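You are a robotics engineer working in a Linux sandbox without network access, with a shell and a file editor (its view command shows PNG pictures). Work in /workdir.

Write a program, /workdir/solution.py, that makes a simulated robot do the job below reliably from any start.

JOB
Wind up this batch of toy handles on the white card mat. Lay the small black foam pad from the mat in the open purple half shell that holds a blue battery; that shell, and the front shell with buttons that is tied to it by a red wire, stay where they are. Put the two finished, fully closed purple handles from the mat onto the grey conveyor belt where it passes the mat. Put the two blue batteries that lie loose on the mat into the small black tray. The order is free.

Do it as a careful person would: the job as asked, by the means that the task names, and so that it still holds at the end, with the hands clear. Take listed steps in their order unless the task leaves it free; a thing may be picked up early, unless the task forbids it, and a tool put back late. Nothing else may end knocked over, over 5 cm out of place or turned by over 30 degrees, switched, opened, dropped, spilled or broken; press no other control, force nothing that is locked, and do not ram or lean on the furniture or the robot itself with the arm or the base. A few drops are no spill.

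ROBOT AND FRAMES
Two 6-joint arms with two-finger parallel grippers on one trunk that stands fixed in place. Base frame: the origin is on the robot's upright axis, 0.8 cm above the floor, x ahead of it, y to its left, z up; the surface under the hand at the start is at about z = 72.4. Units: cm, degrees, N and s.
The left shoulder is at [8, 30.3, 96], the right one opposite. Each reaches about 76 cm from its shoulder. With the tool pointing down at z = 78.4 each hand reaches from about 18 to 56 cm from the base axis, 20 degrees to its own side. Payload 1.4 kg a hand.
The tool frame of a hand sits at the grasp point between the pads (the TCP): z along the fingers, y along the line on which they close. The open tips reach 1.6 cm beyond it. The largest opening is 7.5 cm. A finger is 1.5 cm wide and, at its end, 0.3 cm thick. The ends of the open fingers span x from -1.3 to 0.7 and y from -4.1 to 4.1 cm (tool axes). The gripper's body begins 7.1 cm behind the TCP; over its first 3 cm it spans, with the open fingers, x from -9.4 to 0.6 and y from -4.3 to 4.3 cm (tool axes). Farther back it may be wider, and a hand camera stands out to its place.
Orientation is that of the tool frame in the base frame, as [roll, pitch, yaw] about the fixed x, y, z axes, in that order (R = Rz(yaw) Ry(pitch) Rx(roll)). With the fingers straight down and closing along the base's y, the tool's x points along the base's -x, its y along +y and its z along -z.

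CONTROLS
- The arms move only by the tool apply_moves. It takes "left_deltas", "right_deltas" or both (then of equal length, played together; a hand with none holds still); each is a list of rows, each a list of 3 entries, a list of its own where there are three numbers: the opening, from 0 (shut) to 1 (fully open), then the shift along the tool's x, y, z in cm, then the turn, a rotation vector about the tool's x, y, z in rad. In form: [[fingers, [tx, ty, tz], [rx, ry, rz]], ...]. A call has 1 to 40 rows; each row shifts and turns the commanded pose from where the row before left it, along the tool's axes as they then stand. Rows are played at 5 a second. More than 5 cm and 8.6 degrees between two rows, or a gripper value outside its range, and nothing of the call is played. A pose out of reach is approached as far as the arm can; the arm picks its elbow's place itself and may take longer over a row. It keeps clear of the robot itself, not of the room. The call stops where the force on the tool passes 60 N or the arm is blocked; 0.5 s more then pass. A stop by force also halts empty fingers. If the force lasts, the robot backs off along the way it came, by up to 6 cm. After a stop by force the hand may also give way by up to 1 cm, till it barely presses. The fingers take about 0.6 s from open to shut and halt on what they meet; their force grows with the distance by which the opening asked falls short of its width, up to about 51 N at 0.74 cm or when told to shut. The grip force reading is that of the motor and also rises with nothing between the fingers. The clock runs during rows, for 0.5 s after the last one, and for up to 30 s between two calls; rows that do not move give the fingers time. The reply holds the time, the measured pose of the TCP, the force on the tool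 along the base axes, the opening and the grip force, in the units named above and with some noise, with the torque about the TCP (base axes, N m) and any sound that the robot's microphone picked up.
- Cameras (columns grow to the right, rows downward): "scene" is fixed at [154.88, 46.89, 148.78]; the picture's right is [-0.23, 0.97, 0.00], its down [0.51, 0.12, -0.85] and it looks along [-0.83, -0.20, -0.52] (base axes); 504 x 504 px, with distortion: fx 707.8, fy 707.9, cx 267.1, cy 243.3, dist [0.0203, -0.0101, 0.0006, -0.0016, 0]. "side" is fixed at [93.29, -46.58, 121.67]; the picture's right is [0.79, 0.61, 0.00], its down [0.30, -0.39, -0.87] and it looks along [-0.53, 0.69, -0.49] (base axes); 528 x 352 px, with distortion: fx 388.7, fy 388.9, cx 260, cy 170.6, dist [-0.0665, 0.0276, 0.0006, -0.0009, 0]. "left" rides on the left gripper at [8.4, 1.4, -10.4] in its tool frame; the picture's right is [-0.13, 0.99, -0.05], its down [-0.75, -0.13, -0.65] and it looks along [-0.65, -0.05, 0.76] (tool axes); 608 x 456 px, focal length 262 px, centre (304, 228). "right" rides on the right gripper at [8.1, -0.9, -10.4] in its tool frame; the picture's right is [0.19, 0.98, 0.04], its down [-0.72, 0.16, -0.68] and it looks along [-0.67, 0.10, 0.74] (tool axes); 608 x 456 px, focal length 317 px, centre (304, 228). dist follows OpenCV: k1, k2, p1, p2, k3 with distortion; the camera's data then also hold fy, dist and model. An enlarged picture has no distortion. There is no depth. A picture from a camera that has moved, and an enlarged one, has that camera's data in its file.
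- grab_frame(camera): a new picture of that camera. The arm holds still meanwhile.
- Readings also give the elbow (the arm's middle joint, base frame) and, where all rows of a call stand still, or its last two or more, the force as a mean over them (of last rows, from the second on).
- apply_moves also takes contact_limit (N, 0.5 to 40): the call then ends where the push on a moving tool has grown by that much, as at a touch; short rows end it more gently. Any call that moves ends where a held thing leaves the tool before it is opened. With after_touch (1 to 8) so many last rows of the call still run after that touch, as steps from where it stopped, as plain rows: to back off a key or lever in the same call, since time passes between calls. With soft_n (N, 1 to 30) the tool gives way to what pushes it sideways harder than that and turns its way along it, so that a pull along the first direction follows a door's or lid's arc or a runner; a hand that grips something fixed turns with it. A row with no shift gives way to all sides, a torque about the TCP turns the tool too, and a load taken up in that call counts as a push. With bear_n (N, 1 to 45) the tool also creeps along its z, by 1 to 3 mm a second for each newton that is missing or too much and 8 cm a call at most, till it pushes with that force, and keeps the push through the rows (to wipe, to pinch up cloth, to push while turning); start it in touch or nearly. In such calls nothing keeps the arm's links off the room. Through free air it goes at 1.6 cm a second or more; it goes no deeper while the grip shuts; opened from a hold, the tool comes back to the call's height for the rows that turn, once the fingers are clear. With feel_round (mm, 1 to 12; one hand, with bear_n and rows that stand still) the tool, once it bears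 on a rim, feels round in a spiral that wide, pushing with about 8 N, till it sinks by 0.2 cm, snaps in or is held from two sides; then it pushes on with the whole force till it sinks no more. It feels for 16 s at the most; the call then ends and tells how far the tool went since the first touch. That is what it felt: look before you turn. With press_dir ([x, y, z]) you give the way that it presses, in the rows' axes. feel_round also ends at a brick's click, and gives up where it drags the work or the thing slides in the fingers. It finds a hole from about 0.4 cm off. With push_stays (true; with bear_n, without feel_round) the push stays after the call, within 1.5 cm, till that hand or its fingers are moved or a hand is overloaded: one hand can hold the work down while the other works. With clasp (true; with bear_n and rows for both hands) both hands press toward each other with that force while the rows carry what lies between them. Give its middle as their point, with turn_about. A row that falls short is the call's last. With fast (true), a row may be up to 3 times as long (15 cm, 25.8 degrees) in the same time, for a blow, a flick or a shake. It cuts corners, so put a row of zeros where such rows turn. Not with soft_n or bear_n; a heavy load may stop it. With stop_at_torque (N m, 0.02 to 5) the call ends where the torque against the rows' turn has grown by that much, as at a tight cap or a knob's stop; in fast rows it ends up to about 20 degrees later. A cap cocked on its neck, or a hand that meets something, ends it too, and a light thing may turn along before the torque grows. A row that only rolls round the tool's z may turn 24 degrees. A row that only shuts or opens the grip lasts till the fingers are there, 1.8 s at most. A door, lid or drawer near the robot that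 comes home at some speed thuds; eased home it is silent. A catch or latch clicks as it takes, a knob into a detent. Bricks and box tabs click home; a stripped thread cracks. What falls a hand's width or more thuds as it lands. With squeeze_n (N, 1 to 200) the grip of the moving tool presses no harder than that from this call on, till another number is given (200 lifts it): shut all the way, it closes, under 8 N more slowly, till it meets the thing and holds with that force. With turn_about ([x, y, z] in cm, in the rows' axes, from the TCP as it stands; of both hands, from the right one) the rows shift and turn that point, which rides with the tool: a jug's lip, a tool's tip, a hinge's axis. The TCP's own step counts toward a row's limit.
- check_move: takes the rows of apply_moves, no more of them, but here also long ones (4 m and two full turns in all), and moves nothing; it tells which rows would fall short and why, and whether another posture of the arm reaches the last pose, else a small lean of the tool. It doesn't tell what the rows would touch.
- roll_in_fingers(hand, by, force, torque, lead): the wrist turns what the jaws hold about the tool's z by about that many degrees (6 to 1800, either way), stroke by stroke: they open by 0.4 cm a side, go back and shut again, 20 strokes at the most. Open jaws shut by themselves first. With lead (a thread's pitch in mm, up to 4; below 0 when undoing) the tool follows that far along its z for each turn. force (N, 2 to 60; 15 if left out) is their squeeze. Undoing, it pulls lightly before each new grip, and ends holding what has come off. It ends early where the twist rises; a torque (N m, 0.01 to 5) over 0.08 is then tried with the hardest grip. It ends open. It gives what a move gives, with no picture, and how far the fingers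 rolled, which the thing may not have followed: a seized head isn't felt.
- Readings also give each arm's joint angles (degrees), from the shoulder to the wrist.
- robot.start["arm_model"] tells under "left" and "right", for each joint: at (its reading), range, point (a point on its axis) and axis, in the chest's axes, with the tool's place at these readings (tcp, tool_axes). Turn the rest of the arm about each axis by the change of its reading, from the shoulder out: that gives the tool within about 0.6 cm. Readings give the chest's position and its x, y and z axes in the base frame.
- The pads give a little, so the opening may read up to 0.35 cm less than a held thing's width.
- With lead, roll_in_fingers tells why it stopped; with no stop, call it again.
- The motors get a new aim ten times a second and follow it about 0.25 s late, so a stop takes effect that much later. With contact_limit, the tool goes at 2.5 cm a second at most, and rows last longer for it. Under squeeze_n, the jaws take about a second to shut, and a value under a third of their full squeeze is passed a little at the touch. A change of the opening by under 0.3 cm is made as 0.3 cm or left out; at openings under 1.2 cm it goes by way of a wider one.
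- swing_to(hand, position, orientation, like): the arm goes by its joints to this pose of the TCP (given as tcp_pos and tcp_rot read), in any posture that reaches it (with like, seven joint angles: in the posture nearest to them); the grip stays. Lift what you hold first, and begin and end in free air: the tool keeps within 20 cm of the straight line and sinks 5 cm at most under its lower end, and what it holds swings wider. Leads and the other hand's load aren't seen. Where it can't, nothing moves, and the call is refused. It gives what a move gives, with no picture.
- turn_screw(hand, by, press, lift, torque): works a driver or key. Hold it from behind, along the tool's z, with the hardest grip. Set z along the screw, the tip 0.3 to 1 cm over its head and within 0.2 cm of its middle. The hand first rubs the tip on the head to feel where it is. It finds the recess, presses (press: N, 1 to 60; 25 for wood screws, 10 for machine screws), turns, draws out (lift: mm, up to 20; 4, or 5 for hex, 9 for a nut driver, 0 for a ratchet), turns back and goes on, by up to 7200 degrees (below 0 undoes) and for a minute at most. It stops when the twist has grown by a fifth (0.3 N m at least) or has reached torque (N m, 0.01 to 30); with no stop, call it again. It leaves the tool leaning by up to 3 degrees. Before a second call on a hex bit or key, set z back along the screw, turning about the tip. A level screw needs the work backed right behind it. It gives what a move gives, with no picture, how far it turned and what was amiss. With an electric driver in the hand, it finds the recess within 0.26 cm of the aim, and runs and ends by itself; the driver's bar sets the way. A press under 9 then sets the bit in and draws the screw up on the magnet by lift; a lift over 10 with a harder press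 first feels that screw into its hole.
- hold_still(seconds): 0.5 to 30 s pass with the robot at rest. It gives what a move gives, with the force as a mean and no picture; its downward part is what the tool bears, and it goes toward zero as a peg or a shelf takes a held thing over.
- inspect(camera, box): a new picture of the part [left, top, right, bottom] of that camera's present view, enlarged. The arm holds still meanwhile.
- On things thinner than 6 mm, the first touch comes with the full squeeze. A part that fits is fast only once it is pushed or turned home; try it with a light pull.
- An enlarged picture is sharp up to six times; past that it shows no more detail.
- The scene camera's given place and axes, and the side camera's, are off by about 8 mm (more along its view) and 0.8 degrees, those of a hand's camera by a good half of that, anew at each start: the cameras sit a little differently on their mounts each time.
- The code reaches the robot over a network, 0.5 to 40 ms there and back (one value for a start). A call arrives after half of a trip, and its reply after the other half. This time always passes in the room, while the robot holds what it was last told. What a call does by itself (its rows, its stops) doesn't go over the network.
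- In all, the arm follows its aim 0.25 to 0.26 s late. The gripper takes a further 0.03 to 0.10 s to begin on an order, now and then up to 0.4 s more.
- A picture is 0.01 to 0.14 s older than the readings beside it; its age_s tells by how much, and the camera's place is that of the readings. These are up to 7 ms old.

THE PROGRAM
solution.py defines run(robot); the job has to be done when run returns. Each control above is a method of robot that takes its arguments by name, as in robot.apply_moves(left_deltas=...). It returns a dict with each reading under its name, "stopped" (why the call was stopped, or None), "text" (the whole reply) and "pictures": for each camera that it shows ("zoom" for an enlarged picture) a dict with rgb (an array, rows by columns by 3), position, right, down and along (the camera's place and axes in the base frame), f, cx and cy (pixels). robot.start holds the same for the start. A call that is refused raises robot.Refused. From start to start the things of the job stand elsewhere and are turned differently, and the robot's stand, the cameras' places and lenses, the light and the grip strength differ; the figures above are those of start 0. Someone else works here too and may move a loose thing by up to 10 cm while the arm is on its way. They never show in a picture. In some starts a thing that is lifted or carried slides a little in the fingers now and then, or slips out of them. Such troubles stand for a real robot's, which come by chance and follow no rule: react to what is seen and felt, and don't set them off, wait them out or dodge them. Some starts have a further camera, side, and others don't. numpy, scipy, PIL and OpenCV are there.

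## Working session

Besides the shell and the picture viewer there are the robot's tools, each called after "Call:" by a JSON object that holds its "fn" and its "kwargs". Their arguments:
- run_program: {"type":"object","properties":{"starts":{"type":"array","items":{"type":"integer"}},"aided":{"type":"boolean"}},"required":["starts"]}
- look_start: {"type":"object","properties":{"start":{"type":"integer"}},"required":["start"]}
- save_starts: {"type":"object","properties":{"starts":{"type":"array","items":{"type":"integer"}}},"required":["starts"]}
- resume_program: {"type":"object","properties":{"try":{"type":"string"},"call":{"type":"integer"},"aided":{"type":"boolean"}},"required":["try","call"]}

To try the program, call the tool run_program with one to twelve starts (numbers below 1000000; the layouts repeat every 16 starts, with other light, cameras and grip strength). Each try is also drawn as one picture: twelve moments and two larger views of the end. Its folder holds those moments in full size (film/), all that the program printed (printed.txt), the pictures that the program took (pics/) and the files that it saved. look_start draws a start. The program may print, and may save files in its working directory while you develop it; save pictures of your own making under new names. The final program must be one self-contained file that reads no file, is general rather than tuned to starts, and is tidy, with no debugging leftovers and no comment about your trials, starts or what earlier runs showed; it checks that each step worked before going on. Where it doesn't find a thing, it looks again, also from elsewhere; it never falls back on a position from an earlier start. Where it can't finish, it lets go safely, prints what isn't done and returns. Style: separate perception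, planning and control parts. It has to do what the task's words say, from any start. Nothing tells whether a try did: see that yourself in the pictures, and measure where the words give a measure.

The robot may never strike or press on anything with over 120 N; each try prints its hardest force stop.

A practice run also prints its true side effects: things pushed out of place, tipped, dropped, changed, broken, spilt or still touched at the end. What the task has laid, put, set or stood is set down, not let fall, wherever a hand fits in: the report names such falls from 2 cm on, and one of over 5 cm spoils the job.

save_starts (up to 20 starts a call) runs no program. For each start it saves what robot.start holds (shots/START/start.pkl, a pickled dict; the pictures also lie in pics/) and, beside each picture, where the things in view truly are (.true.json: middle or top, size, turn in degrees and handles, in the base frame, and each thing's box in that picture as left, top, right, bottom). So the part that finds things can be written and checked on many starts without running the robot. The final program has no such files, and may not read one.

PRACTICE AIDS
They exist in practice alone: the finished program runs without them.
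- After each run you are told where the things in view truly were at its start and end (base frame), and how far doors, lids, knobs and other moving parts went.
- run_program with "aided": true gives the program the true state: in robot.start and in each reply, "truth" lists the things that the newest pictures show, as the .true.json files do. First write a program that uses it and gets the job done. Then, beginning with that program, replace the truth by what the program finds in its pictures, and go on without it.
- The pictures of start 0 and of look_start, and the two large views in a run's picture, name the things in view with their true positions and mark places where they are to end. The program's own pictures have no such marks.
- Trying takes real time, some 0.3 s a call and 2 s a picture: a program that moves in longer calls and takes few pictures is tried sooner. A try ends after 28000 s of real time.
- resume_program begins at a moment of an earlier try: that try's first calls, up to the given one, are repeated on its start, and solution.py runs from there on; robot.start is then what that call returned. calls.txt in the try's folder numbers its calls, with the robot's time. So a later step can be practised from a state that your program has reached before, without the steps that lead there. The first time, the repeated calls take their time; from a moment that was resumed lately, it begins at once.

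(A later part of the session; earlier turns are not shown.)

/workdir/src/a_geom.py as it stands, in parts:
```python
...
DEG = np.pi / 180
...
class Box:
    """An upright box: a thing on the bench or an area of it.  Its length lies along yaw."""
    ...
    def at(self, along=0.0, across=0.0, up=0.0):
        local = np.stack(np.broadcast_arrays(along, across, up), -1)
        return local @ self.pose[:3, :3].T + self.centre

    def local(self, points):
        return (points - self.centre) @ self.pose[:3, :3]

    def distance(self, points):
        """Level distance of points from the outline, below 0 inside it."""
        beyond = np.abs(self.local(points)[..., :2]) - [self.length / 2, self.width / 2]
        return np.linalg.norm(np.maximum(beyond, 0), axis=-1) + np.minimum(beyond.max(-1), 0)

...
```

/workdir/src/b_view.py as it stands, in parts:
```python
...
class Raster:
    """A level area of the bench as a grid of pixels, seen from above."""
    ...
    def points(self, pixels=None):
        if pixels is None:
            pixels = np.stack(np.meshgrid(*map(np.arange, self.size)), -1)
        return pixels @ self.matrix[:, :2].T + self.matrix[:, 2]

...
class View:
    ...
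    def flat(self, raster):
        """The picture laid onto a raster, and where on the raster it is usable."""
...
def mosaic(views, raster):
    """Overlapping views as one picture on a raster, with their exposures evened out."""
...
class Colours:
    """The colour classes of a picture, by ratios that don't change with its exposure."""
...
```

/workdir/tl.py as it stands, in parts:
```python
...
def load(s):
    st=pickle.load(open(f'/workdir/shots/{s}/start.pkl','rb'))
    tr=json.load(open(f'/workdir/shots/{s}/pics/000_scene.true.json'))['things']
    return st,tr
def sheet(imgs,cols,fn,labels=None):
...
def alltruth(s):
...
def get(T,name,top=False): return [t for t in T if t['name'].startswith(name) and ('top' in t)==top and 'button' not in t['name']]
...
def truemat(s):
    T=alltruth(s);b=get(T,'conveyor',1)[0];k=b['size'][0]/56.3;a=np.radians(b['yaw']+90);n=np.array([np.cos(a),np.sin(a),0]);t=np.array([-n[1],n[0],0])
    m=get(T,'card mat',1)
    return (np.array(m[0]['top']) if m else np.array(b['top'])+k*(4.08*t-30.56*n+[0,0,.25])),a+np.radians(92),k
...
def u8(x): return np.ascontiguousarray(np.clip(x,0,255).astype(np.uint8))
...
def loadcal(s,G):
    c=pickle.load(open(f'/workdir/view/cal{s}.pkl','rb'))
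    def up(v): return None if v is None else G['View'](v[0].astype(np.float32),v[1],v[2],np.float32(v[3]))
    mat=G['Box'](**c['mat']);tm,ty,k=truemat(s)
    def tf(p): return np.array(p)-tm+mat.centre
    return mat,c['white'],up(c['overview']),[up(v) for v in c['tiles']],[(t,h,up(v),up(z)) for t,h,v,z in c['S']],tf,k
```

View /workdir/view/a.png

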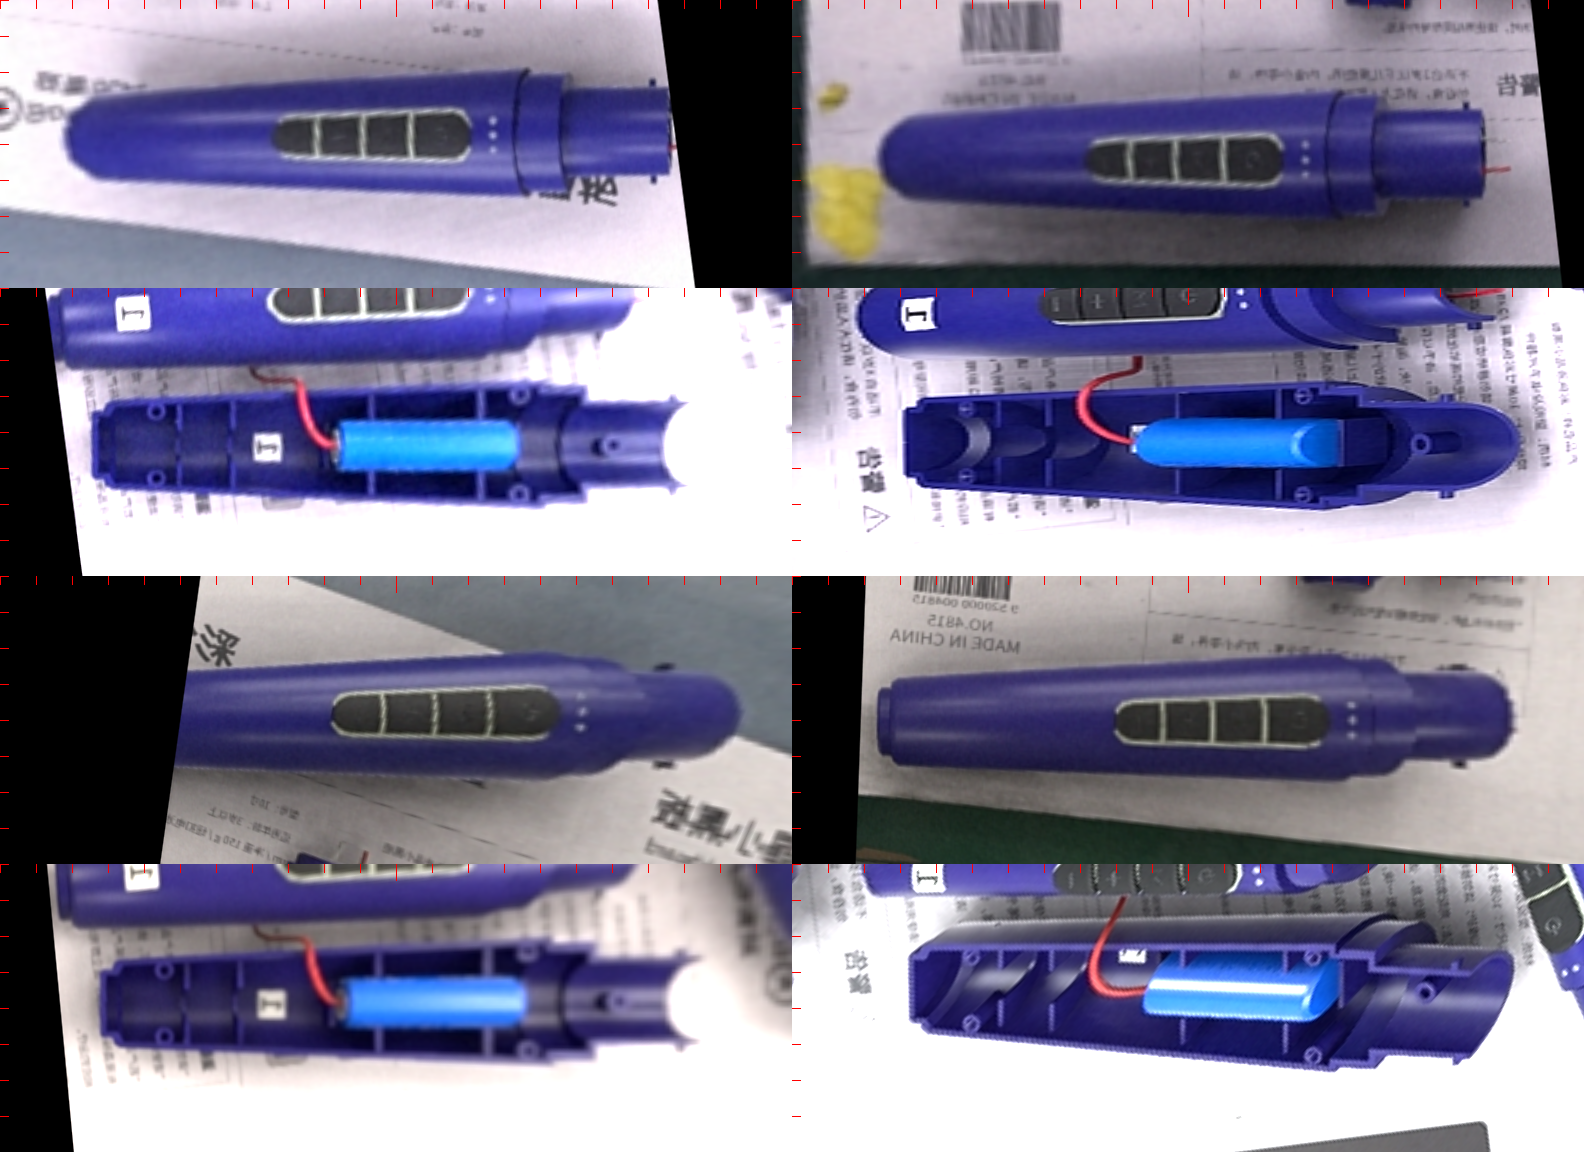

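```bash
cd /workdir && cat > t12.py <<'E'
from tl import *
for f in ('a_geom','b_view','c_calib'): exec(open(f'src/{f}.py').read())
I=[];lab=[]
for s in (0,1,2,4,5,6,7,8,9,11,13,14,15,19):
    mat,white,ov,tiles,S,tf,k=loadcal(s,globals());T=alltruth(s)
    t=get(T,'foam pad')[0];c=tf(t['centre']);print(s,round(k,2),mat.local(c)/k,round((t['top_z']-truemat(s)[0][2])/k,2),np.linalg.norm(np.diff(np.array(t['corners'])[:3,:2],axis=0),axis=1)/k);c[2]=mat.centre[2];R=Raster(Box(c,mat.yaw,8,8),20)
    F=[mosaic(tiles,R)[0]]+[v.flat(R)[0] for t,h,v,z in S if t in('mat_hi','pad_hi')]+[z.flat(R)[0] for t,h,v,z in S if t in('pad_hi','pad_lo')]
    for f in F: I.append(u8(f*110/np.median(f)));lab.append(s)
sheet(I,10,'view/a.png',lab)
E
python t12.py
```

```text
0 1.0 [ 8.6  -4.44  0.6 ] 1.0 [3.23 1.39]
1 1.01 [ 8.55 -4.56  0.5 ] 0.99 [3.23 1.3 ]
2 1.09 [ 8.69 -4.27  0.57] 1.03 [3.28 1.33]
4 1.14 [ 8.9  -4.13  0.45] 0.98 [3.26 1.26]
5 1.0 [ 8.48 -4.69  0.6 ] 1.0 [3.27 1.32]
6 1.1 [ 8.75 -4.3   0.48] 0.94 [3.32 1.31]
7 1.14 [ 8.75 -4.5   0.54] 0.98 [3.28 1.34]
8 1.12 [ 8.67 -4.36  0.47] 1.01 [3.2  1.31]
9 1.12 [ 8.99 -4.46  0.55] 1.0 [3.28 1.36]
11 1.14 [ 8.75 -4.3   0.54] 0.98 [3.28 1.34]
13 1.09 [ 8.81 -4.52  0.48] 1.03 [3.28 1.31]
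14 1.14 [ 9.07 -4.34  0.45] 0.98 [3.31 1.3 ]
15 1.13 [ 8.62 -4.23  0.53] 0.97 [3.33 1.29]
19 0.98 [ 8.78 -4.13  0.51] 1.02 [3.32 1.29]/workdir/t12.py:8: RuntimeWarning: invalid value encountered in divide
  for f in F: I.append(u8(f*110/np.median(f)));lab.append(s)
/workdir/tl.py:42: RuntimeWarning: invalid value encountered in cast
  def u8(x): return np.ascontiguousarray(np.clip(x,0,255).astype(np.uint8))
```

View /workdir/view/a.png

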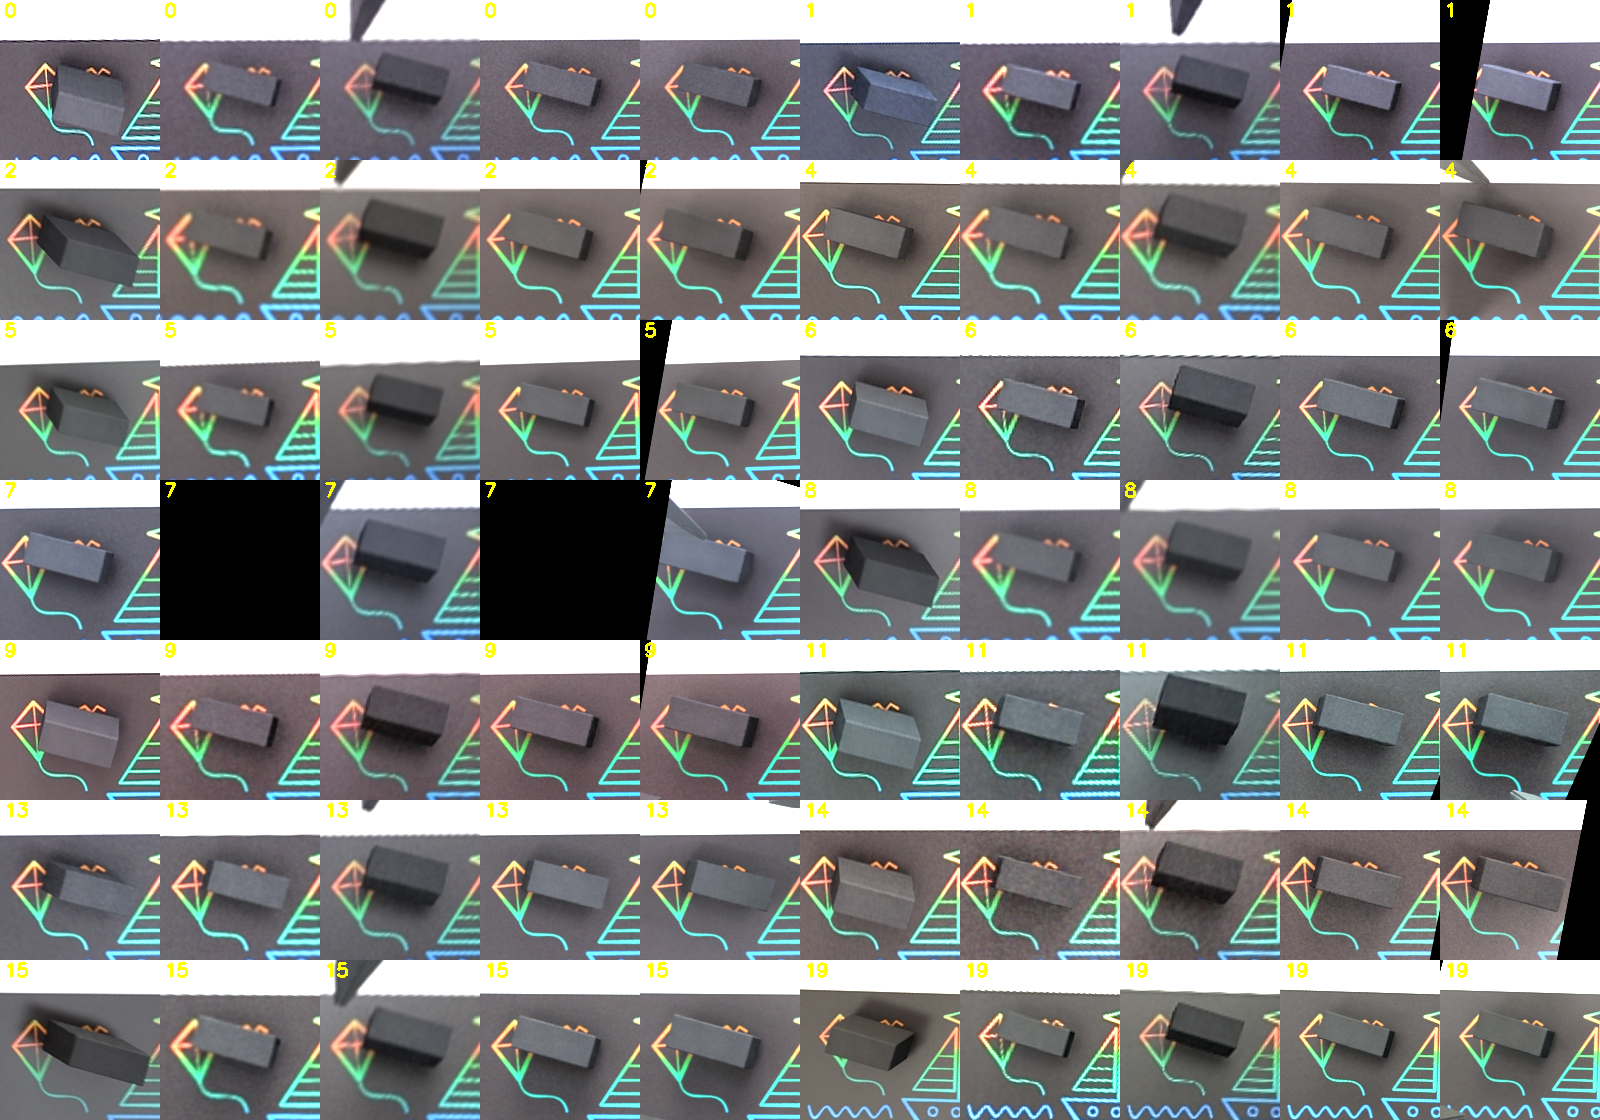

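```bash
cd /workdir && cat > t13.py <<'E'
from tl import *
for f in ('a_geom','b_view','c_calib'): exec(open(f'src/{f}.py').read())
I=[];lab=[]
for s in (0,2,7,9,11,15):
    mat,white,ov,tiles,S,tf,k=loadcal(s,globals())
    R=Raster(Box(mat.at(-6,-4,0.8),mat.yaw,90,56),4)
    V=[v for t,h,v,z in S if t in('mat_hi','matr_hi','batt_hi','tray_hi','pad_hi')]
    F=[mosaic(tiles,R),ov.flat(R)]+[v.flat(R) for v in V];C=[Colours(*f,white) for f in F]
    inm=mat.distance(R.points())<0
    W=[np.percentile(c.grey[c.seen&inm],85) if (c.seen&inm).sum()>100 else 255 for c in C]
    n=sum(c.seen for c in C)+1e-3
    I.append(u8(sum(f[0]*f[1][...,None]*230/w for f,w in zip(F,W))/n[...,None]))
    I.append(u8(np.stack([sum(c.purple for c in C),sum(c.blue for c in C),sum(c.red for c in C)],-1)/n[...,None]*255))
    g=sum(c.greenish*c.seen for c in C)/n;d=sum(c.seen*(c.grey<.4*w) for c,w in zip(C,W))/n
    I.append(u8(np.stack([128+g*800]*3,-1)*np.stack([d*0+1,d,d],-1)));lab+=[s]*3
    tr=get(alltruth(s),'small parts')[0];tb=Box(tf(tr['centre']),(tr['yaw']+90)*DEG,11*k,5*k);D=tb.distance(R.points())
    print(s,'white',white,np.round(W))
    for m in(D<0,(D>2)&(D<3.5)&~inm): print('   ',[ (round(float(np.median(c.greenish[m&c.seen])),2),round(float(np.median(c.bluish[m&c.seen])),2),round(float(np.median(c.grey[m&c.seen])))) for c in C if (m&c.seen).sum()>50])
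sheet(I,3,'view/a.png',lab)
E
python t13.py
```

```text
0 white [1.01 0.96 1.03] [212. 239. 256. 253. 230. 252. 238. 248.]
    [(0.01, 0.02, 49), (0.01, 0.02, 58), (-0.0, 0.03, 44), (-0.0, 0.02, 46), (-0.0, 0.02, 70), (-0.02, 0.08, 45)]
    [(0.21, -0.08, 42), (0.2, -0.07, 50), (0.22, -0.11, 45), (0.23, -0.09, 41), (0.23, -0.07, 43), (0.16, -0.01, 56)]
2 white [1.   0.99 1.01] [231. 196. 190. 199. 217. 228. 217. 227.]
    [(0.02, -0.01, 49), (0.01, -0.0, 39), (0.01, -0.05, 41), (0.01, -0.04, 63), (0.01, -0.04, 60), (0.01, -0.04, 53), (0.02, -0.04, 66)]
    [(0.24, -0.15, 52), (0.25, -0.16, 42), (0.14, -0.13, 52), (0.14, -0.13, 65), (0.19, -0.16, 61), (0.15, -0.13, 57), (0.13, -0.12, 69)]
7 white [0.96 0.98 1.06] [225. 231. 209. 208. 207. 255. 212. 202.]
    [(0.0, 0.02, 43), (0.0, 0.03, 45), (0.03, 0.02, 30), (0.01, 0.03, 29), (0.01, 0.02, 51), (0.0, 0.02, 38)]
    [(0.14, -0.02, 46), (0.12, -0.01, 47), (0.13, -0.02, 44), (0.15, -0.02, 41), (0.11, -0.02, 53), (0.06, 0.0, 55)]Traceback (most recent call last):
  File "/workdir/t13.py", line 16, in <module>
    tr=get(alltruth(s),'small parts')[0];tb=Box(tf(tr['centre']),(tr['yaw']+90)*DEG,11*k,5*k);D=tb.distance(R.points())
       ~~~~~~~~~~~~~~~~~~~~~~~~~~~~~~^^^
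IndexError: list index out of range
```

View /workdir/view/a.png

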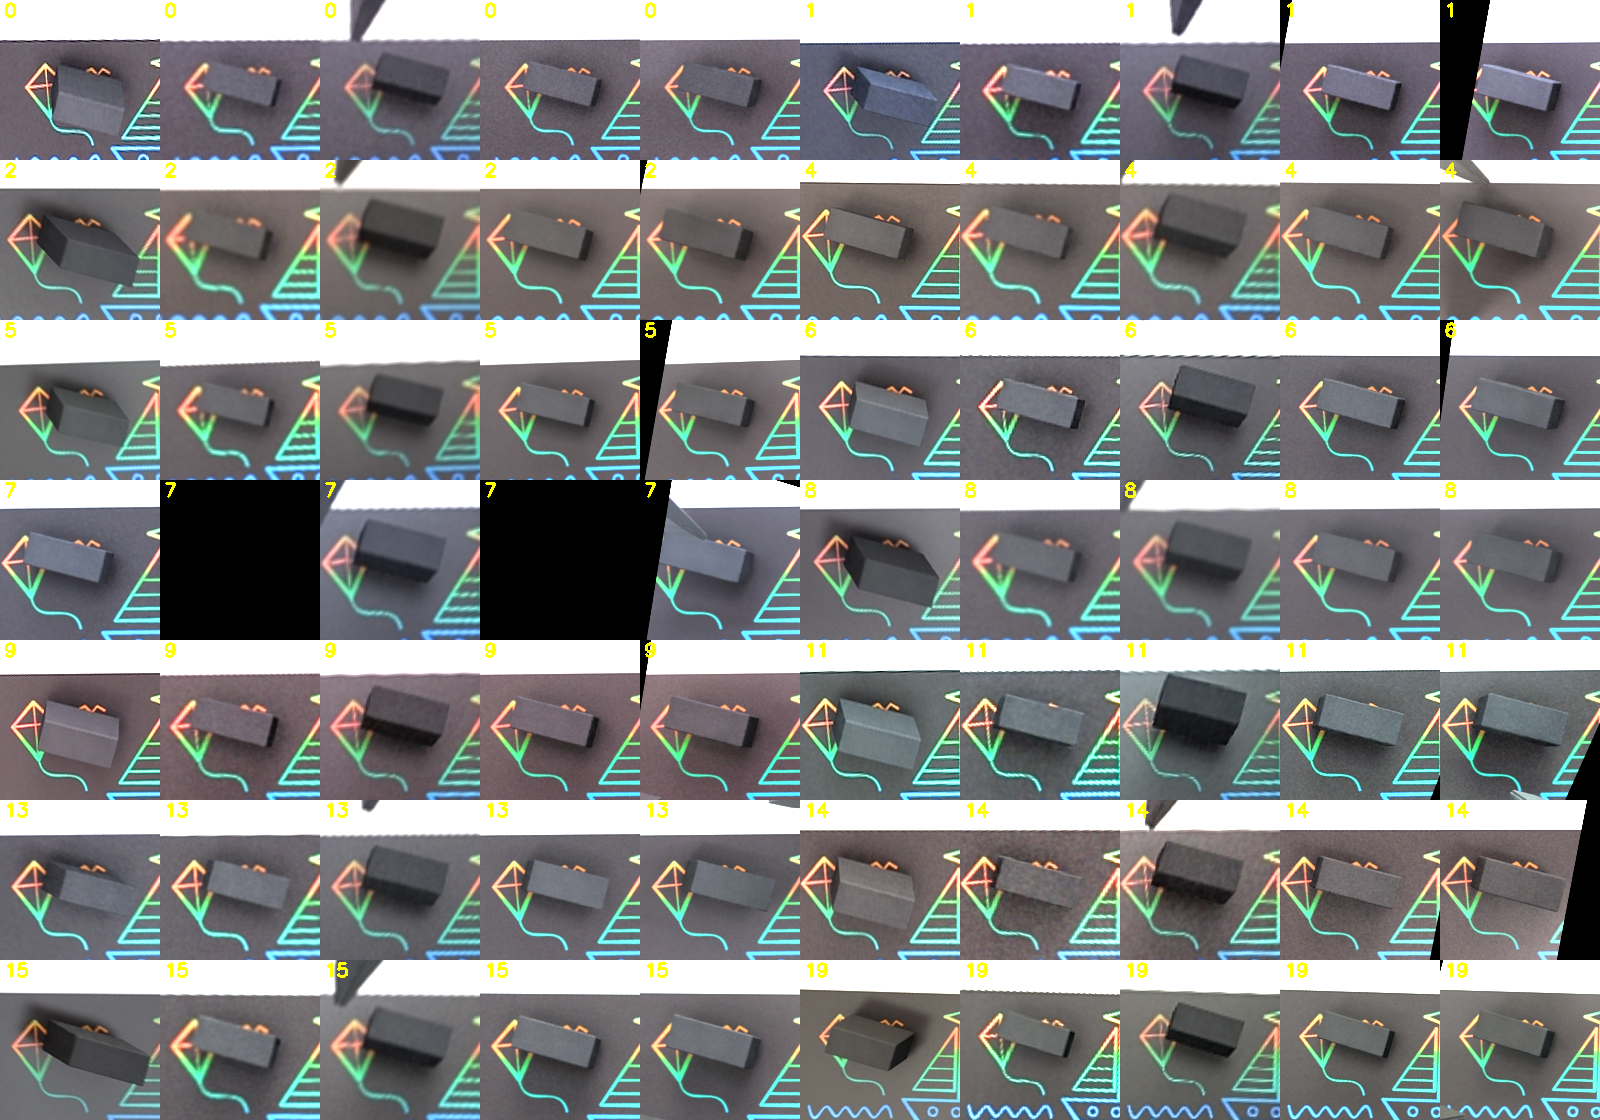

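```bash
cd /workdir && cat >> tl.py <<'E'
def runtruth(s):
    fn=f'/workdir/view/truth{s}.pkl'
    if os.path.exists(fn): return pickle.load(open(fn,'rb'))
    T=alltruth(s)
    for d in glob.glob(f'/workdir/runs/00[45]_start{s}'):
      for l in pickle.load(open(d+'/log.pkl','rb'))[1]:
        for t in l['truth']:
            p=np.array(t.get('centre',t.get('top')))
            if not any(u['name']==t['name'] and ('top' in u)==('top' in t) and np.linalg.norm(np.array(u.get('centre',u.get('top')))-p)<1.5 for u in T): T.append(t)
    pickle.dump(T,open(fn,'wb'));return T
E
sed -i 's/get(alltruth(s)/get(runtruth(s)/' t13.py; rm view/a.png; python t13.py | tail -9; python - <<'E'
from tl import *
for s in (0,1,2,4,5,6,7,8,9,11,13,14,15,19):
    T=runtruth(s);print(s,[len(get(T,n)) for n in('foam pad','finished handle','spare batt','small parts','toy handle number one')], end='; ')
c,y,k=truemat(0);R=np.array([[np.cos(y),-np.sin(y)],[np.sin(y),np.cos(y)]])
print()
for t in runtruth(0):
    if 'button' not in t['name']: print(t['name'],((np.array(t.get('centre',t.get('top')))-c)[:2]@R).round(),t.get('size'),round(t.get('foot_top_z',[0,t.get('top_z',c[2])])[1]-c[2],1),end=' | ')
E
```

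```text
9 white [1.05 0.95 1.  ] [208. 208. 205. 199. 201. 210. 206. 187.]
    [(0.03, -0.05, 67), (0.02, -0.04, 63), (0.01, -0.02, 34), (0.01, -0.04, 34), (0.01, -0.04, 36), (0.01, -0.03, 35), (-0.0, 0.01, 54)]
    [(0.21, -0.16, 50), (0.21, -0.17, 49), (0.23, -0.18, 42), (0.23, -0.19, 44), (0.16, -0.12, 55), (0.2, -0.14, 49), (0.02, -0.01, 68)]
11 white [0.94 1.03 1.03] [235. 246. 201. 218. 205. 228. 221. 208.]
    [(0.01, -0.0, 66), (0.01, -0.0, 69), (0.02, -0.01, 19), (0.01, -0.02, 30), (-0.0, -0.01, 68), (0.0, -0.01, 44)]
    [(0.15, -0.13, 51), (0.16, -0.14, 52), (0.16, -0.13, 41), (0.15, -0.14, 45), (0.17, -0.17, 45), (0.12, -0.11, 56)]
15 white [0.99 1.   1.01] [256. 247. 202. 224. 236. 226. 225. 199.]
    [(0.01, -0.01, 55), (0.01, -0.0, 51), (0.01, 0.01, 40), (0.02, 0.0, 29), (0.02, 0.01, 33), (0.01, 0.03, 39)]
    [(0.21, -0.11, 60), (0.2, -0.1, 57), (0.3, -0.16, 46), (0.24, -0.11, 50), (0.25, -0.12, 47), (0.12, -0.05, 65)]
0 [1, 2, 2, 1, 1]; 1 [1, 2, 2, 1, 1]; 2 [1, 2, 2, 1, 1]; 4 [1, 2, 2, 1, 1]; 5 [1, 2, 2, 1, 1]; 6 [1, 2, 2, 1, 1]; 7 [1, 2, 2, 1, 1]; 8 [1, 2, 2, 1, 1]; 9 [1, 2, 2, 1, 1]; 11 [1, 2, 2, 1, 1]; 13 [1, 2, 2, 1, 1]; 14 [1, 2, 2, 1, 1]; 15 [1, 2, 2, 1, 1]; 19 [1, 2, 2, 1, 1]; 
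foam pad [ 9. -4.] None 1.0 | toy handle number one [-3. -1.] [3.6, 16.4, 1.8] 2.0 | finished handle number twelve [-14. -12.] [3.6, 17.2, 3.5] 3.8 | conveyor belt [ -5. -30.] [56.3, 26.3] 0.0 | finished handle number fourteen [-12.  12.] [3.6, 17.2, 3.5] 3.8 | spare battery [-17.   3.] [1.3, 4.8, 1.3] 1.3 | small parts tray [-32.  12.] [4.7, 10.6] 0.0 | spare battery [-18.  -2.] [1.3, 4.8, 1.3] 1.3 | small parts tray [-32.  12.] [6.0, 11.9, 1.7] 1.6 | crumpled wad of tape [-23.  14.] [2.5, 1.7, 0.1] 0.2 | crumpled wad of tape [-24.  11.] [1.0, 0.5, 0.2] 0.3 | card mat [0. 0.] [46.0, 29.1] 0.0 | battery [-3. -2.] [1.3, 4.8, 1.3] 1.8 | battery lead [-5.  2.] None 1.8 | flat strip of tape [ 3. 15.] [1.4, 0.8, 0.1] 0.1 | spare back shell [-43.   2.] [3.6, 16.4, 1.8] 2.0 | wire tool rest [-37.  -3.] [4.7, 13.1, 4.8] 4.8 | crumpled wad of tape [26. 11.] [2.4, 1.4, 0.3] 5.0 | speed dial [-75.  -0.] None 0.0 | flat strip of tape [23. 11.] [2.4, 0.8, 0.1] 0.1 | padded hammer [18. -5.] [27.2, 7.7, 3.0] 3.0 | front shell [-7. -0.] [3.6, 17.2, 2.1] 2.2 | spare back shell [-47.   4.] [3.6, 16.4, 1.8] 2.0 | shell tray [-49.   3.] [16.1, 23.6, 4.2] 4.1 | 
```

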